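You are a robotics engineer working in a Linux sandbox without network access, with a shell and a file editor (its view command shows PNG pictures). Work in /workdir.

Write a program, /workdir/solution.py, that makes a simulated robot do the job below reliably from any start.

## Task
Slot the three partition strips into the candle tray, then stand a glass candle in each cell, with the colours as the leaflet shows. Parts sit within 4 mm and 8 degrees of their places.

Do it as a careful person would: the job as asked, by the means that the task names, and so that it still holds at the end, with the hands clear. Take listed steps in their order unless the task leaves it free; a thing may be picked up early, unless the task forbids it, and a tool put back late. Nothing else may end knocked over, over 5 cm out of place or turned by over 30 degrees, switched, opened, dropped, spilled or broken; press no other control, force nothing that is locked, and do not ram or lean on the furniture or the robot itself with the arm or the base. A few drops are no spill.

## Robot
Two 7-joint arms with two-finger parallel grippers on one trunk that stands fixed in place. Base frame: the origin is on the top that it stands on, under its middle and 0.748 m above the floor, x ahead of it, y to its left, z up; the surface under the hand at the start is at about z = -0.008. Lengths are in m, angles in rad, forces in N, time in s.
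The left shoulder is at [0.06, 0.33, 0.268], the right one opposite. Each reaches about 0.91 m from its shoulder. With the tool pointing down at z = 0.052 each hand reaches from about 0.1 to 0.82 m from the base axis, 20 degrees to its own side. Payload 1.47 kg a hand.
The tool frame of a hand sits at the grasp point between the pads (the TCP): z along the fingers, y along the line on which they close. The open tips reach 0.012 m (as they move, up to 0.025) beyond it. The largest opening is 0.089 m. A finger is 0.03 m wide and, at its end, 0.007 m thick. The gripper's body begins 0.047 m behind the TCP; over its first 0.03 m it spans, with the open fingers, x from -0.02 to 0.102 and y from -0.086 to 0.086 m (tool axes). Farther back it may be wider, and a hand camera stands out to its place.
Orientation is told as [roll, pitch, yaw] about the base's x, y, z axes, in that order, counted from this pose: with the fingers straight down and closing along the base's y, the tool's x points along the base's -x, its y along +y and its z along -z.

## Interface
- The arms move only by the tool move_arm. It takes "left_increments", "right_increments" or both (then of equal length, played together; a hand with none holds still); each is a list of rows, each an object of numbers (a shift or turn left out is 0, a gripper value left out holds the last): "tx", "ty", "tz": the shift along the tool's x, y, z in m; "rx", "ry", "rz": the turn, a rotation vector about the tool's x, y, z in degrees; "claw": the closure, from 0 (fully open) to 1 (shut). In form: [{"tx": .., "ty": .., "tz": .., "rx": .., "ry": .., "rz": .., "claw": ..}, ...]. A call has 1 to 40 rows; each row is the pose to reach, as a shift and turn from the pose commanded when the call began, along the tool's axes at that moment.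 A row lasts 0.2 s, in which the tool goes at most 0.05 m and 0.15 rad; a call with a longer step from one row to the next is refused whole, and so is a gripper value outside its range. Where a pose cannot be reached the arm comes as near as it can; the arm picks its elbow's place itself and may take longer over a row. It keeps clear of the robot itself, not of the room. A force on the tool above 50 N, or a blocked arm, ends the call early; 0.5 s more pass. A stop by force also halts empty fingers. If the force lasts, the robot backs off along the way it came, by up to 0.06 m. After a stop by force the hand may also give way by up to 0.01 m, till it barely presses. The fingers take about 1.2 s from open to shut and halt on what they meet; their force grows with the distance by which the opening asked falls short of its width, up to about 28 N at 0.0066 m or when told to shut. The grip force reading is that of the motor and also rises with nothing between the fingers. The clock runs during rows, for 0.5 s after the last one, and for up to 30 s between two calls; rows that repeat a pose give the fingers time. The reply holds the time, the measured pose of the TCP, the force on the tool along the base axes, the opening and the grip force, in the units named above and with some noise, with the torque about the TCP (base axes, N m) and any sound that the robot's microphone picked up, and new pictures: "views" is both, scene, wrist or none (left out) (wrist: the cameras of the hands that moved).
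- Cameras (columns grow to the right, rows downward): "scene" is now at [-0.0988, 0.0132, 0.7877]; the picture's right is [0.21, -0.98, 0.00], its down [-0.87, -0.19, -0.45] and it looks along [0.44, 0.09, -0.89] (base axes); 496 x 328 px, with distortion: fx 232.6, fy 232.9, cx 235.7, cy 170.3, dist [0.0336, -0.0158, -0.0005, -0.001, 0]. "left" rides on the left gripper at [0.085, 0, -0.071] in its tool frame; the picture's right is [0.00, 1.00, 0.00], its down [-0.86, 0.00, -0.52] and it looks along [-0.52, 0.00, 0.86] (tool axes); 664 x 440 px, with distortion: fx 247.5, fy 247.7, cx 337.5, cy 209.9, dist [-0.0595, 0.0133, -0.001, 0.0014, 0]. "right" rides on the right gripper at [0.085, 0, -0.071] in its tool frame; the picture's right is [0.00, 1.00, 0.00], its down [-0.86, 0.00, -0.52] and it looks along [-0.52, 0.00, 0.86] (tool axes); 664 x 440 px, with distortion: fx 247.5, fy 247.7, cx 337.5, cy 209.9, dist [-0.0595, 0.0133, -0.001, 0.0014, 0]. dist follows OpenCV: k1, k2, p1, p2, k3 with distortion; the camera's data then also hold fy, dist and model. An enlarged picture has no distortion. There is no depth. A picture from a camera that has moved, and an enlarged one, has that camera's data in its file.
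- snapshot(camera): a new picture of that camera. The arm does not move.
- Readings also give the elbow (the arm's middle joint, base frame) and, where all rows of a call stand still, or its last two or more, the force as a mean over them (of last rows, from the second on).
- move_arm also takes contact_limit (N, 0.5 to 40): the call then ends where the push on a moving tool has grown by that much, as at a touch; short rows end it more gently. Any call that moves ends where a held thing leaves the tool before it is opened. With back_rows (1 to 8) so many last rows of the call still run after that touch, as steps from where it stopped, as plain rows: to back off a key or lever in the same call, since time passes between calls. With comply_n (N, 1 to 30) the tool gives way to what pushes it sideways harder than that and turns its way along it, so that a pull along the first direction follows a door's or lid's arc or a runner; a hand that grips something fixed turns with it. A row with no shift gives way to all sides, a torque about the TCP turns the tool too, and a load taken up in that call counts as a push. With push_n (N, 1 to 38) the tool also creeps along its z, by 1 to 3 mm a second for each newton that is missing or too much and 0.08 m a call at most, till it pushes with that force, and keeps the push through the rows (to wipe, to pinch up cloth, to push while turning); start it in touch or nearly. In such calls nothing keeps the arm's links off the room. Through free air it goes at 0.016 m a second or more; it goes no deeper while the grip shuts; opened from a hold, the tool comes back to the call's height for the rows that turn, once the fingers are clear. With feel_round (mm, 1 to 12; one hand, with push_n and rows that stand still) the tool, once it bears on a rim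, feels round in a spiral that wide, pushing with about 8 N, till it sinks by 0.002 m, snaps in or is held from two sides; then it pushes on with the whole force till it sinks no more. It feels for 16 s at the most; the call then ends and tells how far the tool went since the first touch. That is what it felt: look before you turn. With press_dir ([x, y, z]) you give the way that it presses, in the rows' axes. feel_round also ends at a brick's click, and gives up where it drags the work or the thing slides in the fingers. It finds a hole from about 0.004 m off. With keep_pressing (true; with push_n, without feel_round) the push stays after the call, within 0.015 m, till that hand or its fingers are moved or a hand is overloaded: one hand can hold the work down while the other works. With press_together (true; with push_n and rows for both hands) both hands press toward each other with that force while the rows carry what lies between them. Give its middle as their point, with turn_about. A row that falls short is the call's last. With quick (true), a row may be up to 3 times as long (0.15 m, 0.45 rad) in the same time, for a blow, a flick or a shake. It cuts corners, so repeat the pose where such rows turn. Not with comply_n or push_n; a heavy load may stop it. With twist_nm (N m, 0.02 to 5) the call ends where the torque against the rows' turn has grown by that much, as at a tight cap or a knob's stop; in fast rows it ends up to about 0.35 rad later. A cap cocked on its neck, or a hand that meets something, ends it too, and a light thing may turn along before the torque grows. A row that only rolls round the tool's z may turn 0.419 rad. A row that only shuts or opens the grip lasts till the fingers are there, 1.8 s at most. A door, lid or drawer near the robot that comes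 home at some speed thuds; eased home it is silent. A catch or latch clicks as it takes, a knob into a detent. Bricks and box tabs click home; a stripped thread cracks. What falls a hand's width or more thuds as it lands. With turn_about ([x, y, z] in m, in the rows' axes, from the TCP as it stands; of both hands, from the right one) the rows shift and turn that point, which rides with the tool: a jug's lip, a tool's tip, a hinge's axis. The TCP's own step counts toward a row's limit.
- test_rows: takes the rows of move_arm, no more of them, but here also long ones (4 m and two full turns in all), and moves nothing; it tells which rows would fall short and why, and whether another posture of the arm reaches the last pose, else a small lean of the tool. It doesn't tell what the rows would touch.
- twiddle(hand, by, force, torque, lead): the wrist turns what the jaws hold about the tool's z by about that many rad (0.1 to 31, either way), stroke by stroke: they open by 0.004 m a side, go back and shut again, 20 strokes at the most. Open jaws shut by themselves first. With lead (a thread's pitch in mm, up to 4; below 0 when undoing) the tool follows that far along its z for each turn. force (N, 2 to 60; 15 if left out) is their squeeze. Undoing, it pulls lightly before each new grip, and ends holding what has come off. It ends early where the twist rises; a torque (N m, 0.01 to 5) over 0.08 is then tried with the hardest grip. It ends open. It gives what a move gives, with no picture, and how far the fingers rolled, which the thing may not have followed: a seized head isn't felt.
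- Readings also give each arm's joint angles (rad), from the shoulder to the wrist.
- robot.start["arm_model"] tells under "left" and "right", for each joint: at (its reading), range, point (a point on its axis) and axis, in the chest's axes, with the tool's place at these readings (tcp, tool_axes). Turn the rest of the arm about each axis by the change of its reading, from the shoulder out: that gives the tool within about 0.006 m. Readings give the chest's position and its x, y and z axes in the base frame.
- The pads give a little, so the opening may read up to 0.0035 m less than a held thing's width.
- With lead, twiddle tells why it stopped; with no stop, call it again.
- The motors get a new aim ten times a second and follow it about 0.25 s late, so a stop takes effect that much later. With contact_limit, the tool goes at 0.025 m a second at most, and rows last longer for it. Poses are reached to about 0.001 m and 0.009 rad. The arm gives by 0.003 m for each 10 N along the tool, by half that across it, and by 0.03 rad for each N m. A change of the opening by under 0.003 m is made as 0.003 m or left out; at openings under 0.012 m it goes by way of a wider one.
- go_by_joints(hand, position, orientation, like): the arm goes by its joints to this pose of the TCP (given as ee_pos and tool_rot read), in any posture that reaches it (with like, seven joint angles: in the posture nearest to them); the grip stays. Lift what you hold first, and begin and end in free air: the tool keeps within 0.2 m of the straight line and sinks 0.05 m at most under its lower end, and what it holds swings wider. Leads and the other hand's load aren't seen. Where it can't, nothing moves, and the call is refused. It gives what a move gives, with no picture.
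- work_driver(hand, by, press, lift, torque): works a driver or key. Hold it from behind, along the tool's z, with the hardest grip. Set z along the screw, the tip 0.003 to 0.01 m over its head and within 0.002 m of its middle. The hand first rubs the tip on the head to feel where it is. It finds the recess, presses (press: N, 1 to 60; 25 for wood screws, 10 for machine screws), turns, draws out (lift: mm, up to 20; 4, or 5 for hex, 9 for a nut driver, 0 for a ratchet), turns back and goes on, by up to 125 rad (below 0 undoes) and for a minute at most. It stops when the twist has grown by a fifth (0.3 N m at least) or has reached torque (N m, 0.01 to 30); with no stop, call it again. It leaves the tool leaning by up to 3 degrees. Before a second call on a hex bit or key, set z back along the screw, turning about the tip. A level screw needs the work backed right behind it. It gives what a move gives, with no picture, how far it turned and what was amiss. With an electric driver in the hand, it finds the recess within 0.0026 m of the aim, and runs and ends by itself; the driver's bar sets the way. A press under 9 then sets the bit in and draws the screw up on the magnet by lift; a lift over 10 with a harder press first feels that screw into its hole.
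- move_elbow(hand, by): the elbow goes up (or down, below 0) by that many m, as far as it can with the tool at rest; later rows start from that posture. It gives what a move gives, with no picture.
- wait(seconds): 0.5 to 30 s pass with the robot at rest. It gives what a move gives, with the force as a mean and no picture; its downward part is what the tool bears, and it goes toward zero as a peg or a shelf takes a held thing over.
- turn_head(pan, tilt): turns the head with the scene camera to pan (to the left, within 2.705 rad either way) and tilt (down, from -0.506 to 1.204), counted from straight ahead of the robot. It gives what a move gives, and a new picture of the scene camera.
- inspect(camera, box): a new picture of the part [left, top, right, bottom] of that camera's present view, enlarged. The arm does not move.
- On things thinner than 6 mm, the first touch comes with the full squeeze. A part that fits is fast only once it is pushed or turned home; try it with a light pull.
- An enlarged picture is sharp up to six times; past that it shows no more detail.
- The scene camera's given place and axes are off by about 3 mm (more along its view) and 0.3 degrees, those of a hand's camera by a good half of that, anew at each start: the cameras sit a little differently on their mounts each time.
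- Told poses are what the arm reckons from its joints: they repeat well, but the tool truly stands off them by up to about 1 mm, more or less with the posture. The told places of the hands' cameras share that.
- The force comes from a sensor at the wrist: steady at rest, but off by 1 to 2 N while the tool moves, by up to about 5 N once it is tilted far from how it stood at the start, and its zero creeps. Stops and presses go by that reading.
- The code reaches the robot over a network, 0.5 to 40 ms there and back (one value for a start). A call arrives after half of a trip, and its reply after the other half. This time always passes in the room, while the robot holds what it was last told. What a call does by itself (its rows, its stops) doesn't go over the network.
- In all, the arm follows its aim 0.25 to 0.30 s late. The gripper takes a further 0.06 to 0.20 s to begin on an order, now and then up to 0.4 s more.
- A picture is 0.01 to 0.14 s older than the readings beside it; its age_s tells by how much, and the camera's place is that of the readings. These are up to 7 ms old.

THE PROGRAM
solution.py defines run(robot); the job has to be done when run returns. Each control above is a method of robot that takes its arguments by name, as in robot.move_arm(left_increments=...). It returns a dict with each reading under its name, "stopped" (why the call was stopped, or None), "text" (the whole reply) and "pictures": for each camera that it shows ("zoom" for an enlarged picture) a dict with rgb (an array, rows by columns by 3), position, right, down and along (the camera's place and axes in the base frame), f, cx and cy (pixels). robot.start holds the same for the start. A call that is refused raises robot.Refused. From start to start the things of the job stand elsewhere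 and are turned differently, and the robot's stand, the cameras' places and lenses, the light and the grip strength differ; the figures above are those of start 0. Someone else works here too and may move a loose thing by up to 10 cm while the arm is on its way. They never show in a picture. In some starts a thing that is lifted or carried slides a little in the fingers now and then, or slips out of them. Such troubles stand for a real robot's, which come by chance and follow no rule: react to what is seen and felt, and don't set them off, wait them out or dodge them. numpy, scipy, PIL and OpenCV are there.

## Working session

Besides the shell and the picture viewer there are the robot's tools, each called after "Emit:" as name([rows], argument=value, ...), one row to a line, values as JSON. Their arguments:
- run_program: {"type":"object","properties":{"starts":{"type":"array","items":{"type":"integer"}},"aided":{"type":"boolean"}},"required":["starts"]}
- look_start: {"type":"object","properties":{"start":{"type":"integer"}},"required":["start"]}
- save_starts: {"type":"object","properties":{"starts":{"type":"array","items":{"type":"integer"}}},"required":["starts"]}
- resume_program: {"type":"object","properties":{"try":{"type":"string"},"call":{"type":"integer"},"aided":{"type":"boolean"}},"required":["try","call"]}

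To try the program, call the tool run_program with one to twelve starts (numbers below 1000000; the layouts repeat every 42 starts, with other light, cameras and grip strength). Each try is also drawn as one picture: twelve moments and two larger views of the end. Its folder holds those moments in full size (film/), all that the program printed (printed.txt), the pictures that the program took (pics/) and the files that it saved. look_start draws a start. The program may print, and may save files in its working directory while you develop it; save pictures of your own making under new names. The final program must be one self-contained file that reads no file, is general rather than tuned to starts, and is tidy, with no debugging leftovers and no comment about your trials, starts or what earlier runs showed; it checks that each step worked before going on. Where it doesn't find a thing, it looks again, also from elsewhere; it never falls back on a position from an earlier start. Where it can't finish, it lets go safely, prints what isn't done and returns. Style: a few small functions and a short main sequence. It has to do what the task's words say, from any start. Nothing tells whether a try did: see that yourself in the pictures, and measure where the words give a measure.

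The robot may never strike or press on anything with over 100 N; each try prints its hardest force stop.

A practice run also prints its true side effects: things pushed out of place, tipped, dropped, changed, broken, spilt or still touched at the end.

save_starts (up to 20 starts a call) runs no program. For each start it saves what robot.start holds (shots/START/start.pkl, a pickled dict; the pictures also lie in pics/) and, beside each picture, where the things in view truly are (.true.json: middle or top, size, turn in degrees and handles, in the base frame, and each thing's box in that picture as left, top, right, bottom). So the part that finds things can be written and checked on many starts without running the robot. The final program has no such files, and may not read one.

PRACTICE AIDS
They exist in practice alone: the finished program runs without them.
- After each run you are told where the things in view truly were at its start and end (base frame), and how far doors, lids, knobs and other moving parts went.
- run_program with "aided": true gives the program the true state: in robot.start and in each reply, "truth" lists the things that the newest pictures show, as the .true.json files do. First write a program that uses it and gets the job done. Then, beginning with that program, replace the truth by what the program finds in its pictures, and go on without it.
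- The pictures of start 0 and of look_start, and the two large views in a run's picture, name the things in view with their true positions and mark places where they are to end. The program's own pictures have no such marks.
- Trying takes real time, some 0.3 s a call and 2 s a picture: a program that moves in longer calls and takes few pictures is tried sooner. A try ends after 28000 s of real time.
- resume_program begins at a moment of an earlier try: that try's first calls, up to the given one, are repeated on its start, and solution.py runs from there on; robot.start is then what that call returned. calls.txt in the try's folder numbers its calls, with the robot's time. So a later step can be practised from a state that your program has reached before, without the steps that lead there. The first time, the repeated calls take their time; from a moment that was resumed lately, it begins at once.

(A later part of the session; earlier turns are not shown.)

```bash
cd /workdir && cat src/2_things.py src/4_scene.py src/5_plan.py
```

```text
# -------------------------------------------------------------------- things

@dataclass(eq=False)
class Thing:
    """Something on the table, placed by the middle of its top. An upright candle's kind is its colour.

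    A fallen candle is placed as if it lay level; it may be perched that far above the table and pitch upward.
    """
    kind: str
    top: np.ndarray
    yaw: float = 0.0
    scale: float = 1.0
    colour: str = ""
    perch: float = 0.0
    pitch: float = 0.0
    taken_by_ends: bool = False

    @property
    def size(self):
        return np.array(SIZE[self.kind]) * self.scale

    @property
    def width(self):
        return self.size[0 if self.taken_by_ends else 1]

    @property
    def foot(self):
        return self.top - UP * self.size[2]

    @property
    def turns(self):
        """The headings of a hand that can take it, in degrees from its yaw."""
        return ANY_TURN if self.kind in COLOURS else (90, 270) if self.taken_by_ends else (0, 180)

    @property
    def approach_opening(self):
        return self.width + (0.02 if self.kind in COLOURS else 0.01)

    @property
    def release_opening(self):
        return self.width + (0.01 if self.kind in STRIPS else 0.005)

    def at(self, local):
        """Base-frame place of points given in the thing's own frame at scale 1."""
        return self.top + self.scale * np.asarray(local) @ rz(self.yaw).T

    def pitched(self, body):
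        """Points given from a fallen candle's middle, x along its axis, in the thing's own frame."""
        return np.asarray(body) @ ry(self.pitch) - UP * SIZE["fallen"][2] / 2

    def flipped(self):
        return replace(self, yaw=self.yaw + np.pi, pitch=-self.pitch)

    def apart(self, thing):
        return norm((self.top - thing.top)[:2])

    def corners(self, share=1.0):
        """Points that span the thing, or a share of it from the top down."""
        length, width, height = SIZE[self.kind]
        if self.kind == "fallen":
            rings = ((length / 2, 0), (FOOT_BEVEL - length / 2, 0), (-length / 2, FOOT_BEVEL))
            return self.at(self.pitched(np.vstack([circle(width / 2 - cut)[:, ::-1] + [x, 0, 0] for x, cut in rings])))
        ring = circle(width / 2) if self.kind in COLOURS else rectangle(length, width)[:, 0]
        return self.at(np.vstack([ring, ring - UP * height * share]))

    def distance(self, points):
        if self.kind in COLOURS:
            away = points - self.top
            beyond = np.stack([norm(away[..., :2]) - self.width / 2, away[..., 2]], -1)
            return norm(np.maximum(beyond, 0)) + np.minimum(beyond.max(-1), 0)
        gap = box_distance(points, self.top, self.yaw, self.size)
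        if self.kind == "leaflet":
            facing = rz(self.yaw) @ [0, -np.sin(LEAFLET_LEAN), np.cos(LEAFLET_LEAN)]
            gap = np.maximum(gap, (points - self.at(PANEL_MIDDLE)) @ facing)
        return gap


def circle(radius, count=36):
    return rz(np.arange(count) * 2 * np.pi / count)[..., 0] * radius


def rectangle(length, width):
    """Its four sides as pairs of ends, clockwise from above."""
    corners = np.array([(1, 1, 0), (1, -1, 0), (-1, -1, 0), (-1, 1, 0)]) * [length / 2, width / 2, 0]
    return np.stack([corners, np.roll(corners, -1, 0)], 1)


def panel_points(leaflet, cells):
    """Points of the leaflet's view from above, given in cell pitches from its middle."""
    spans = PANEL_PITCH * np.array([(1, 0, 0), (0, np.cos(LEAFLET_LEAN), np.sin(LEAFLET_LEAN))])
    return leaflet.at(PANEL_MIDDLE + cells @ spans)


@dataclass(frozen=True)
class Seat:
    """Where a part stands in the tray or the rack, counted in pitches from the middle."""
    kind: str
    holder: str
    x: float
    y: float
    turn: float = 0.0

    def __str__(self):
        return f"{NAMES[self.kind]} at ({self.x:g}, {self.y:g})"

    def place(self, holder):
        pitch, floor = (PITCH, FLOOR) if self.holder == "tray" else (GROOVE_PITCH, GROOVE_FLOOR)
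        top = holder.at([self.x * pitch, self.y * pitch, floor + SIZE[self.kind][2] - SIZE[self.holder][2]])
        return Thing(self.kind, top, holder.yaw + self.turn, holder.scale)


# --------------------------------------------------------------------- scene

class Scene:
    """What is known of the table and the things on it."""

    def __init__(self):
        self.table, self.scale, self.sized, self.spread = -0.005, 1.0, False, 0.37
        self.tray = self.rack = self.leaflet = self.colours = None
        self.loose, self.tried, self.packed, self.refused = [], [], [], []

    def things(self):
        return ([t for t in (self.tray, self.rack, self.leaflet, *self.loose) if t]
                + [seat.place(self.tray) for seat in self.packed])

    def parts(self, *kinds):
        return [part for part in self.loose if part.kind in kinds]

    def fallen(self, colour):
        return [part for part in self.loose if part.colour == colour]

    def bulk_distance(self, points):
        """Distance to the leaflet, and to the cartons and walls that may stand beyond the parts, ahead or behind."""
        out = abs(points[..., 0] - MIDLINE)
        outskirts = np.maximum(self.spread - out, np.minimum(points[..., 2] - 0.15, 0.5 - out))
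        return np.minimum(outskirts, self.leaflet.distance(points) if self.leaflet else 1.0)

    def was_refused(self, hand, tcp, axes):
        return any(hand == by and norm((tcp - at)[:2]) < 0.015
                   and abs(axes - turned).max() < 0.4 and abs(axes - turned)[2, 0] < 0.1
                   for by, at, turned in self.refused)

    def standing(self, thing):
        """The thing at the measured scale, standing on the table or, if a strip, in the rack."""
        height = SIZE[thing.kind][2] + GROOVE_FLOOR * (thing.kind in STRIPS)
        return replace(thing, top=np.r_[thing.top[:2], self.table + thing.perch + height * self.scale], scale=self.scale)

    def lying(self, colour, perch=0.0):
        return self.standing(Thing("fallen", UP, colour=colour, perch=perch))

    def settled(self, candle):
        """A measured candle, set plainly flat or upright if it all but is."""
        x, y, rise = rz(candle.yaw) @ ry(candle.pitch)[0]
        if rise > 0.99 and candle.perch < 0.018 and self.tray.distance(candle.foot) > 0:
            return self.standing(Thing(candle.colour, candle.top))
        if abs(rise) < 0.15 and candle.perch < 0.004:
            return self.standing(replace(candle, yaw=np.arctan2(y, x), perch=0.0, pitch=0.0))
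        return replace(candle, yaw=np.arctan2(y, x), pitch=np.arcsin(rise if abs(rise) < 0.99 else np.sign(rise)))

    def resize(self, table, scale):
        self.table, self.scale, self.sized = table, scale, True
        self.tray, self.rack, *self.loose = (t and self.standing(t) for t in (self.tray, self.rack, *self.loose))

    def bare(self, view, thing):
        """The view without the candles that hide part of the tray or the rack."""
        if thing.kind not in ("tray", "rack"):
            return view
        contents = [seat.place(thing if thing.kind == "tray" else self.tray) for seat in self.packed]
        return view.without(t.corners(0.5) for t in self.loose + contents if t.kind in COLOURS)

    def locate(self, kind, view):
        """Looks for the tray or the rack in a view; notes and gives it if it is there."""
        known, beside = (self.tray, self.rack) if kind == "tray" else (self.rack, self.tray)
        view = view.without([beside.corners(0.5)] if beside else [])
        scales, growth = ((self.scale,), 0.0) if self.sized else ((0.93, 1.0, 1.07), 0.05)
        guesses = search(view, kind, self.table + SIZE[kind][2] * self.scale, scales)
        if known:
            guesses = [known] + [replace(guess, yaw=known.yaw + wrap(guess.yaw - known.yaw, np.pi))
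                                 for guess in guesses if guess.apart(known) < 0.2]
        sightings = [fit(guess, self.bare(view, guess), 0.001, growth) for guess in guesses]
        sightings[0].score += 0.04 * bool(known)
        best = max(sightings)
        if not best or best.score < (0.05 if known else 0.13) or abs(best.thing.top[0] - MIDLINE) > self.spread:
            return None
        self.scale = best.thing.scale
        setattr(self, kind, self.standing(best.thing))
        return getattr(self, kind)

    def forget(self, part):
        self.loose = [old for old in self.loose if old.apart(part) > 0.025]

    def lacking(self, part):
        scene = copy(self)
        scene.forget(part)
        return scene

    def note(self, found):
        for part in found:
            self.forget(part)
            self.loose.append(self.standing(replace(part, taken_by_ends=False)))
            self.spread = max(self.spread, abs(part.top[0] - MIDLINE) + (0.025 if part.kind == "fallen" else 0.08))

    def note_candles(self, view, discs):
        """Notes the candles that are neither in the tray nor printed on the leaflet."""
        def is_loose(candle):
            sight = np.linspace(view.place, candle.foot, 80)
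            return not (self.tray and self.tray.distance(sight[-1]) < 0.005
                        or self.leaflet and self.leaflet.distance(sight).min() < 0.01)

        fallen = [candle for colour in COLOURS for candle in find_fallen(view, self.lying(colour))]
        discs = discs[sample(view.without(t.corners() for t in fallen).hidden - view.hidden, discs[:, :2]) == 0]
        self.note(filter(is_loose, fallen + find_candles(view, discs, self.table, self.scale)))

    def unexplained(self, view, colour):
        """The view without the leaflet and the known candles of a colour."""
        return view.without(t.corners() for t in self.things() if t.kind in (colour, "leaflet") or t.colour == colour)

    def take_in(self, view):
        """Notes all that a view shows, and gives the leaflet if it is in it."""
        discs = pale_discs(view)
        leaflet = find_leaflet(view, discs, self.table)
        self.leaflet = leaflet or self.leaflet
        self.locate("tray", view)
        self.note_candles(view, discs)
        if self.sized and not self.rack:
            self.locate("rack", view)
        return leaflet

    def refresh(self, thing, view):
        """Brings the tray or a loose part up to date from a close view; gives None if it isn't there."""
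        if thing.kind == "tray":
            return self.locate("tray", view)
        self.forget(thing)
        self.note_candles(view, pale_discs(view))
        top = next((part.top for part in self.parts(thing.kind) if part.apart(thing) < 0.025), thing.top)
        thing = self.standing(replace(thing, top=top))
        self.forget(thing)
        seen = confirm(thing, view)
        self.note([seen] if seen else [])
        return seen and self.standing(seen)


# ------------------------------------------------------------------ planning

@dataclass
class Grip:
    """A way to hold a part: where its top's middle is from the TCP, in level tool axes."""
    hand: str
    tilt: float
    offset: np.ndarray
    only_turns: tuple = ()
    cost: float = 0.0

    def pose(self, top, heading):
        return top - level(heading) @ self.offset, level(heading) @ ry(self.tilt)

    def held(self, part, tcp, axes):
        return replace(part, top=tcp + axes @ ry(-self.tilt) @ self.offset, yaw=np.arctan2(axes[1, 0], axes[0, 0]))


def axis_grip(candle, hand, tilt, turns, along=0.0, way=1):
    """Holds a candle at a point of its axis, that far from its middle toward its wax, which lies that way."""
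    to_wax = -ry(candle.pitch)[0] * [way, 1, 1]
    return Grip(hand, tilt, ry(tilt) @ UP * 0.012 - UP * candle.size[2] / 2 - along * to_wax, turns)


def grips_for(part, hand, tilt):
    """Ways to hold a part. An upright candle is held by its rim and a little aside, to clear its neighbours."""
    if part.kind in COLOURS:
        return [Grip(hand, tilt, ry(tilt) @ UP * 0.015 - [x, 0, 0.0075 * part.scale]) for x in (-0.005, 0.005)]
    if part.kind in STRIPS:
        bite = BITE[part.kind] - 0.005 * abs(tilt)
        return [Grip(hand, tilt, ry(tilt) @ UP * FINGER_TIP - [x, 0, bite], cost=20 * abs(x)) for x in (0, -0.03, 0.03)]
    return [axis_grip(replace(part, pitch=0.0), hand, tilt, (turn,), along)
            for along in ([0] if part.taken_by_ends else [0, -0.015, 0.015]) for turn in part.turns]


def cheapest(options):
    return min(options, key=lambda option: option[0])


def penalty(gap, wanted):
    return np.maximum(1 - gap / wanted, 0) ** 2


def crowding(hand, q, tool_shape):
    """Cost of each posture for coming near the robot's own body."""
    gap = body_gap(hand, *arm_spheres(hand, q, tool_shape))
    return 4 * penalty(gap, 0.03) + TOO_COSTLY * (gap < -0.005)


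def clutter(scene, hand, q, tool_shape):
    """Cost of each posture for coming near the things round the robot; the arm keeps farther off than the hand."""
    centres, radii = arm_spheres(hand, q, tool_shape)
    radii[:-len(tool_shape)] += 0.012
    to_things = (np.min([centres[..., 2] - scene.table] + [t.distance(centres) for t in scene.things()], 0)
                 - radii).min(1)
    to_bulk = (scene.bulk_distance(centres) - radii).min(1)
    gap = np.minimum(to_things, to_bulk - 0.01)
    return 4 * penalty(gap, 0.012) + penalty(to_bulk, 0.04) + TOO_COSTLY * (gap < 0)


def best_posture(scene, hand, tcp, axes, opening=OPEN):
    """Cost and joint angles of the posture that the arm takes to for a tool pose."""
    q, shape = postures(hand, tcp, axes), hand_shape(opening)
    if not len(q):
        return np.inf, None
    elbow_lean = link_frames(hand, q)[2][1][:, 2, 1]
    cost = (crowding(hand, q, shape) + 3 * elbow_lean ** 2 + 0.3 * q[:, 2] ** 2
            + 0.5 * penalty(np.minimum(q - JOINT_MIN, JOINT_MAX - q), 0.4).sum(1)
            + 0.3 * penalty(q[:, 3] - 0.7, 1.5) + 5 * penalty(JOINT_MAX[3] - q[:, 3], 0.15) + 0.01 * q[:, 6] ** 2)
    easiest = q[cost.argmin()]
    return cost.min() + clutter(scene, hand, easiest[None], shape)[0], easiest


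def finger_gap(scene, spot, tcp, axes, opening):
    """Least gap of the fingers to the things beside a spot and to the robot's feet."""
    finger = np.array([*product((0.003, 0.009, 0.015), (0, 0.007), [0.022]), (0.015, 0.007, 0.01), (0.015, 0.007, -0.01),
                       (0.008, 0.013, 0.014), (0, 0.013, 0.014), (0, 0.013, -0.01)]) + [0, opening / 2, 0]
    fingers = tcp + np.vstack([finger * [i, j, 1] for i, j in product((1, -1), (1, -1))]) @ axes.T
    beside = [t for t in scene.things() if spot.perch or t.kind not in STRIPS and t.distance(spot.foot) > 0.002]
    return np.min([stand_distance(fingers)] + [t.distance(fingers) for t in beside])


def best_heading(scene, grip, spot, opening):
    """Cost and heading of the best way to hold a part at a spot."""
    ranked, scene = [], scene.lacking(spot)
    for heading in spot.yaw + np.radians(grip.only_turns or spot.turns):
        tcp, axes = grip.pose(spot.top, heading)
        gap = finger_gap(scene, spot, tcp, axes, opening)
        if (gap > 0.002 and not scene.was_refused(grip.hand, tcp, axes)
                and len(postures(grip.hand, tcp + HOVER * UP, axes))):
            cost = best_posture(scene, grip.hand, tcp, axes, opening)[0] + 3 * penalty(gap, 0.012)
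            ranked.append((cost, heading))
    return min(ranked, default=(np.inf, 0.0))


def plan_transfer(scene, part, place):
    """Cost and grip with which one hand best takes a part to a place."""
    best = TOO_COSTLY, None
    for tilt in (0.0, 0.25, -0.25, 0.5, 0.7, 1.0):
        if best[0] < 3 * abs(tilt):
            break
        for grip in (g for hand in SIDE for g in grips_for(part, hand, tilt)):
            cost = 3 * abs(tilt) + grip.cost + best_heading(scene, grip, part, part.approach_opening)[0]
            if cost < best[0]:
                cost += best_heading(scene.lacking(part), grip, place, part.release_opening)[0]
                best = cheapest([best, (cost, grip)])
    return best


def plan_righting(scene, candle):
    """Cost of standing a fallen candle up, or of laying it flat if its wax is down; the two grips; its new spot."""
    spot, best = free_spot(scene, candle), (TOO_COSTLY, None, None)
    if candle.pitch > -0.3:
        spot = scene.standing(Thing(candle.colour, spot.top, pitch=np.pi / 2))
    swing, along = spot.pitch - candle.pitch, 0.028 * np.clip(1.5 * candle.pitch, -1, 1)
    for lean, hand, way in product(np.unique(swing * np.array([0, 0.2, 0.35, 0.5, 0.64, 0.8])), SIDE, (1, -1)):
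        before = axis_grip(candle, hand, way * lean, ANY_TURN if abs(candle.pitch) > 1.5 else (90 + 90 * way,), along, way)
        after = axis_grip(spot, hand, way * (lean - swing), ANY_TURN, along, way)
        cost = best_heading(scene, before, candle, candle.approach_opening)[0]
        if cost < best[0] - 0.5:
            cost += best_heading(scene.lacking(candle), after, spot, spot.release_opening)[0]
            best = cheapest([best, (cost, before, after)])
    return *best, spot


def plan_room(scene, part):
    """A grip, a candle and a free spot for it, so as to get at a part; a fallen one is turned for standing up."""
    candles = scene.parts(*CANDLES) + [replace(t, taken_by_ends=True) for t in scene.parts("fallen") if not t.pitch]
    for candle in sorted((candle for candle in candles if candle.apart(part) < 0.09), key=part.apart):
        spots = [free_spot(scene, candle, room) for room in (0.08, 0.12)]
        if candle.kind == "fallen":
            spots = [replace(spot, yaw=yaw) for spot in spots for yaw in np.arange(5) * 0.4 * np.pi]
            spots.sort(key=lambda spot: plan_righting(scene.lacking(candle), spot)[0] + 30 * spot.apart(candle))
        for spot in spots[:4]:
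            if grip := plan_transfer(scene, candle, spot)[1]:
                return grip, candle, spot
    return None


def free_spot(scene, candle, wanted=0.08):
    """The candle on the table near by, with about that much room round it."""
    steps = np.vstack([circle(radius) for radius in np.arange(0.01, 2.5 * wanted, 0.02)])
    feet = candle.foot - candle.perch * UP + steps
    room = np.min([t.distance(feet) for t in scene.lacking(candle).things()]
                  + [stand_distance(feet) - 0.06, scene.bulk_distance(feet) - 0.03, feet[:, 0] - 0.05], 0)
    best = feet[np.argmin(norm(steps) - 5 * np.minimum(room, wanted))]
    return scene.standing(replace(candle, top=best, perch=0.0, pitch=0.0))


def route(scene, hand, start, goal, tool_shape):
    """Postures that lead to the goal in short hops, drawing the arm in and up if need be."""
    def drawn_in(q, bend):
        return np.array([min(q[0] + q[2], 1.35), bend[0], 0, bend[1], 0, np.pi - sum(bend), q[6]])

    def spaced(corners, step):
        pace = np.array([1, 1, 1, 1, 0.7, 0.7, 0.5])
        return np.vstack([np.linspace(a, b, int(max(*abs(b - a) * pace, abs((b - a)[[0, 2]].sum())) / step) + 2)[1:]
                          for a, b in zip(corners, corners[1:])])

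    def cost(way):
        q = spaced(way, 0.06)
        return max(crowding(hand, q, tool_shape) + clutter(scene, hand, q, tool_shape)) + 0.1 * len(way)

    ways = [[start, goal]]
    for bend in ((-0.4, 2.52), (-0.6, 2.25)):
        ways += [[start, drawn_in((start + goal) / 2, bend), goal],
                 [start, drawn_in(start, bend), drawn_in(goal, bend), goal]]
    return spaced(min(ways, key=cost), 0.7)
```

```bash
cd /workdir && cat dev/rep.py dev/x5.py dev/log.py dev/sh.py dev/tr.py; python dev/rep.py 029_start1 029_start6
```

```text
exec(open('dev/lib.py').read())
verbose='-v' in sys.argv
for s in [a for a in sys.argv[1:] if a[0]!='-']:
    L=loadlog(s); aided='truth' in L[0]['reply']; last=[e for e in L if 'table' in e][-1]
    if aided: sc,table=ltrue(L)
    else: sc,table=last['scale'],last['table']
    print('==',s,'calls',last['n'],'dscale %.2f%% dtable %.1f'%((last['scale']/sc-1)*100,(last['table']-table)*1000)); now=L[0]['reply']; prev=None; n=0; pr=[]
    for e in L:
        r=e.get('reply'); n=e.get('n',n)
        if e['name']=='print':
            if e['text'].startswith('proud'): pr.append(round(float(e['text'].split()[1])*1000,1))
            elif e['text'].startswith('caught'): pr.append('c%d'%n)
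            elif 'not in the fingers' not in e['text'] and 'is packed' not in e['text']: print('  ',n,'>>',e['text'][:200].replace('Trying again: ',''))
            continue
        if r and 'left_ee_pos' in r: now=r
        st='/'.join(e['stack'][:3])
        if e['stack'][-3:]==['lower','shift','line'] and e['args'][list(e['args'])[0]][0]['tz']>0: pr.append('c%d'%n)
        if 'refused' in e and (verbose or e['stack'].count('hop')!=1): print('  ',n,st,'REFUSED',e['refused'][:21])
        if e['name']=='test_rows' and 'fall short' in r['text']: print('  ',n,st,'SHORT',r['text'][-60:])
        if r and r.get('stopped') and e['name'] in('move_arm','go_by_joints') and not('as was asked' in r['stopped'] and e['stack'][-2] in('lower','press_home')): print('  ',n,len(e['packed']),st,'STOP',('SLIP' if 'left the tool' in r['stopped'] else r['stopped'][:100]),*[now[h+'_ee_pos'] for h in SIDE if h in str(e['args'])])
        if verbose and r and n: h='left' if 'left' in str(e['args']) else 'right'; print('  ',n,now['clock'],len(e['packed']),e['name'],'/'.join(e['stack']),h[0],now[h+'_ee_pos'],now[h+'_contact_force'],now[h+'_gripper_width'])
        if aided and e['name']=='snapshot' and e['grip'] and e['grip'][0]==e['args']['camera']:
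            g=Grip(*e['grip']); H=g.held(Thing(*e['part']),*lpose(now,g.hand)); c=H.top-UP*H.size[2]/2
            t=min(r['truth'],key=lambda t:norm(t['centre']-c)); d=(t['centre']-c)@rz(H.yaw)*1000
            if (norm(d[:2])>1.7 or abs(d[2])>2.2 or t['tilt']) and (prev is None or norm(d-prev)>1.3): print('  ',n,'held',H.kind,'tilt',g.tilt,d.round(1),t['tilt'])
            prev=d
    if aided:
        T=[e['reply']['truth'] for e in L if 'reply' in e and e['name']=='snapshot'][-1]
    pr and print('   caught',*pr)

# ---- dev: let candles fall on and beside the tray to practise the recovery; strips are held off centre
_place, _dropped, _grips_for = place, set(), grips_for
def grips_for(part, hand, tilt):
    return _grips_for(part, hand, tilt)[part.kind in STRIPS:]
def place(worker, seat):
    scene, grip = worker.scene, worker.grip; k = len(scene.packed); rng = np.random.default_rng(int(abs(scene.table) * 1e8) + k)
    if k >= 3 and k not in _dropped and (k + int(abs(scene.table) * 1e7)) % 2:
        _dropped.add(k)
        spot = replace(seat, x=seat.x + rng.uniform(-.9, .9), y=seat.y + rng.uniform(-.9, .9)).place(scene.tray)
        tcp, axes = grip.pose(spot.top + HOVER * UP, best_heading(scene, grip, replace(spot, top=spot.top + HOVER * UP), spot.width)[1])
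        worker.visit(grip.hand, tcp, axes); worker.jaws(grip.hand, 0.07); worker.jaws(grip.hand, 0.0); print('DEV dropped', seat)
        check_hold(worker)
    _place(worker, seat)


# ---- development wrapper: records all calls
import pickle, time, traceback, sys
_run, _LOG, _W = run, [], []
_init = Worker.__init__
def _new_init(self, robot):
    _init(self, robot); _W.append(self)
Worker.__init__ = _new_init
_print = print
def print(*a):
    _LOG.append(dict(name='print', text=' '.join(map(str, a))))
    if str(a[0]).startswith(('CRASH', 'Not done', 'The tray')): _print(*a)
class _Spy:
    def __init__(self, robot): self._r = robot; self.start = robot.start; self.Refused = robot.Refused; self.n = 0
    def __getattr__(self, name):
        def call(**k):
            st = [f.name for f in traceback.extract_stack()[:-1]]; st = [s for s in st[len(st) - st[::-1].index('run'):] if s not in ('persist', '<genexpr>', 'pack')]
            sc = _W[0].scene; th = lambda t: t and (t.kind, t.top.copy(), float(t.yaw), float(t.scale), t.colour, float(t.perch), float(t.pitch)); self.n += 1
            e = dict(name=name, n=self.n, stack=st, args={a: (b if 'incr' not in a else b[-1:]) for a, b in k.items()}, cpu=time.process_time(), fix=dict(_W[0].fix), table=sc.table, scale=sc.scale,
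                     belief=[th(t) for t in [sc.tray, sc.rack, sc.leaflet, *sc.loose] if t], packed=[(s.kind, s.holder, s.x, s.y, s.turn) for s in sc.packed], grip=_W[0].grip and (_W[0].grip.hand, _W[0].grip.tilt, _W[0].grip.offset), part=th(_W[0].part))
            _LOG.append(e)
            try: r = getattr(self._r, name)(**k)
            except self.Refused as x: e['refused'] = str(x); raise
            e['reply'] = r; return r
        return call
def run(robot):
    _LOG.append(dict(name='start', n=0, stack=[], args={}, reply=robot.start, cpu=time.process_time())); t0 = time.time()
    try: _run(_Spy(robot))
    except Exception as x: print('CRASH', repr(x), [(f.name, f.lineno) for f in traceback.extract_tb(x.__traceback__)][-4:])
    finally:
        pickle.dump(_LOG, open('log.pkl', 'wb')); _print('colours', _W[0].scene.colours and ''.join(c[0] for c in _W[0].scene.colours), 'table %.4f scale %.4f real %.0f cpu %.0f' % (_W[0].scene.table, _W[0].scene.scale, time.time() - t0, time.process_time()))
exec(open('dev/lib.py').read())
# usage: run:call ... ; shows the last snapshot at or before the call with belief
ims=[]
for a in sys.argv[1:]:
    s,n=a.split(':'); L=loadlog(s); e,v,now=[x for x in lviews(L) if x[0]['n']<=int(n)][-1]; S=lscene(e); c=e['args']['camera']
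    print(a,e['n'],'/'.join(e['stack']),c,c in SIDE and (np.array(now[c+'_ee_pos']).round(3).tolist(),np.degrees(now[c+'_tool_rot']).round().tolist()),[(t.kind,t.top[:2].round(3).tolist(),round(np.degrees(t.yaw)),round(float(track(t,v).score),2)) for t in S.loose if t.kind not in COLOURS])
    ims.append(draw(v,[t for t in S.loose+[S.tray] if t],1,a))
grid(ims,2 if len(ims)<5 else 3,'view/a.png')
exec(open('dev/lib.py').read())
# usage: run a b : per call tool pose and the true strip/candle nearest the tool, tray shift
L=loadlog(sys.argv[1]); a,b=map(int,sys.argv[2:4]); now=L[0]['reply']; T0=None
for e in L:
    r=e.get('reply')
    if r and 'left_ee_pos' in r: now=r
    if not a<=e.get('n',-1)<=b: continue
    h='left' if 'left' in str(e['args']) else 'right'; p,R=lpose(now,h); out=''
    T=[t for t in (r or {}).get('truth',[]) if 'strip' in t['name'] or 'glass' in t['name']]
    if T and e['name']=='snapshot':
        t=min(T,key=lambda t:norm(t['centre']-p)); out='%s %s tilt %s'%(t['name'][:5],((t['centre']-p)@R*1000).round(1),t['tilt'])
        out+=''.join(' tray %s %s'%(t['centre'][:2],t['yaw']) for t in r['truth'] if t['name']=='candle tray')
    print(e['n'],now['clock'],'/'.join(e['stack'][-3:]),h[0],(p*1000).round(1),np.degrees(now[h+'_tool_rot']).round(),np.array(now[h+'_contact_force']).round(1),now[h+'_gripper_width'],out,'REF' if 'refused' in e else (r.get('stopped') or '')[25:60])
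== 029_start1 calls 1197 dscale -0.48% dtable 0.3
   132 held short tilt 0.25 [-0.7 -0.4 -2.5] 2
   179 >> DEV dropped red candle at (-1, 0.5)
   231 >> red candle at (-1, 0.5) the left hand doesn't get to the fallen candle
   262 >> red candle at (-1, 0.5) the left hand doesn't get to the fallen candle
   297 >> red candle at (-1, 0.5) the left hand doesn't get to the fallen candle
   330 >> red candle at (-1, 0.5) the left hand doesn't get to the fallen candle
   362 >> red candle at (-1, 0.5) the left hand doesn't get to the fallen candle
   396 >> red candle at (-1, 0.5) the left hand doesn't get to the fallen candle
   428 >> red candle at (-1, 0.5) the left hand doesn't get to the fallen candle
   459 >> red candle at (-1, 0.5) the left hand doesn't get to the fallen candle
   512 4 pick/shift/line STOP SLIP [0.1429, -0.0752, 0.1771]
   547 >> red candle at (-1, 0.5) a candle had to be moved first
   660 >> DEV dropped yellow candle at (0, -0.5)
   717 >> yellow candle at (0, -0.5) no hand can take it there
   753 find_parts/stand_up/examine REFUSED it found no way there
   755 find_parts/stand_up/examine REFUSED it found no way there
   760 >> yellow candle at (0, -0.5) no hand can take it there
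   774 find_parts/stand_up/examine REFUSED it found no way there
   776 find_parts/stand_up/examine REFUSED it found no way there
   803 find_parts/stand_up/make_room REFUSED it found no way there
   805 find_parts/stand_up/make_room REFUSED it found no way there
   808 >> yellow candle at (0, -0.5) no hand can take it there
   864 >> yellow candle at (0, -0.5) no hand can take it there
   900 find_parts/stand_up/examine REFUSED it found no way there
   902 find_parts/stand_up/examine REFUSED it found no way there
   907 >> yellow candle at (0, -0.5) no hand can take it there
   921 find_parts/stand_up/examine REFUSED it found no way there
   923 find_parts/stand_up/examine REFUSED it found no way there
   950 find_parts/stand_up/make_room REFUSED it found no way there
   952 find_parts/stand_up/make_room REFUSED it found no way there
   955 >> yellow candle at (0, -0.5) no hand can take it there
   1011 >> yellow candle at (0, -0.5) no hand can take it there
   1047 find_parts/stand_up/examine REFUSED it found no way there
   1049 find_parts/stand_up/examine REFUSED it found no way there
   1054 >> yellow candle at (0, -0.5) no hand can take it there
   1068 find_parts/stand_up/examine REFUSED it found no way there
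   1070 find_parts/stand_up/examine REFUSED it found no way there
   1097 find_parts/stand_up/make_room REFUSED it found no way there
   1099 find_parts/stand_up/make_room REFUSED it found no way there
   1102 >> yellow candle at (0, -0.5) no hand can take it there
   1158 >> yellow candle at (0, -0.5) no hand can take it there
   1193 >> yellow candle at (0, -0.5) no hand can take it there
   1197 >> Not done: yellow candle at (0, -0.5), blue candle at (-1, -0.5), red candle at (1, -0.5)
   caught c134
== 029_start6 calls 532 dscale -0.19% dtable 0.4
   169 >> DEV dropped red candle at (-1, 0.5)
   211 >> red candle at (-1, 0.5) no hand can take it there
   241 >> red candle at (-1, 0.5) no hand can take it there
   268 held red tilt 0.0 [-2.  -0.3 18.2] 10
   271 >> red candle at (-1, 0.5) it doesn't go in
   318 >> red candle at (-1, 0.5) no hand can take it there
   348 >> red candle at (-1, 0.5) no hand can take it there
   378 >> red candle at (-1, 0.5) no hand can take it there
   408 >> red candle at (-1, 0.5) no hand can take it there
   438 >> red candle at (-1, 0.5) no hand can take it there
   468 >> red candle at (-1, 0.5) no hand can take it there
   498 >> red candle at (-1, 0.5) no hand can take it there
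   528 >> red candle at (-1, 0.5) no hand can take it there
   532 >> Not done: red candle at (-1, 0.5), blue candle at (1, 0.5), yellow candle at (0, -0.5), blue candle at (-1, -0.5), red candle at (1, -0.5)
   caught c47 c51 c55 c57 c118 c270
```

```bash
cd /workdir && python dev/sh.py 029_start1:228 029_start1:715 029_start6:209 029_start6:316 029_start6:267 029_start1:1192
```

```text
029_start1:228 228 find_parts/stand_up/pick/approach/look left ([0.335, 0.046, 0.178], [-0.0, -18.0, 54.0]) [('fallen', [0.338, 0.048], -81, 0.42)]
029_start1:715 707 find_parts/stand_up/examine/look left ([0.248, 0.368, 0.203], [0.0, -0.0, 127.0]) [('fallen', [0.15, -0.131], 70, 0.0), ('fallen', [0.173, 0.285], 127, 0.27)]
029_start6:209 208 find_parts/stand_up/examine/look right ([0.279, -0.089, 0.236], [0.0, 0.0, -127.0]) [('fallen', [0.378, -0.139], 83, 0.63)]
029_start6:316 315 find_parts/stand_up/examine/look right ([0.277, -0.088, 0.236], [0.0, -0.0, -127.0]) [('fallen', [0.377, -0.139], 83, 0.6)]
029_start6:267 266 place/place/approach/look left ([0.38, -0.144, 0.184], [0.0, 0.0, 143.0]) []
029_start1:1192 1190 find_parts/stand_up/examine/look left ([0.3, 0.264, 0.223], [-0.0, 0.0, -69.0]) [('fallen', [0.15, -0.131], 70, 0.0), ('fallen', [0.172, 0.287], 307, 0.32), ('fallen', [0.284, 0.332], 87, 0.15)]
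```

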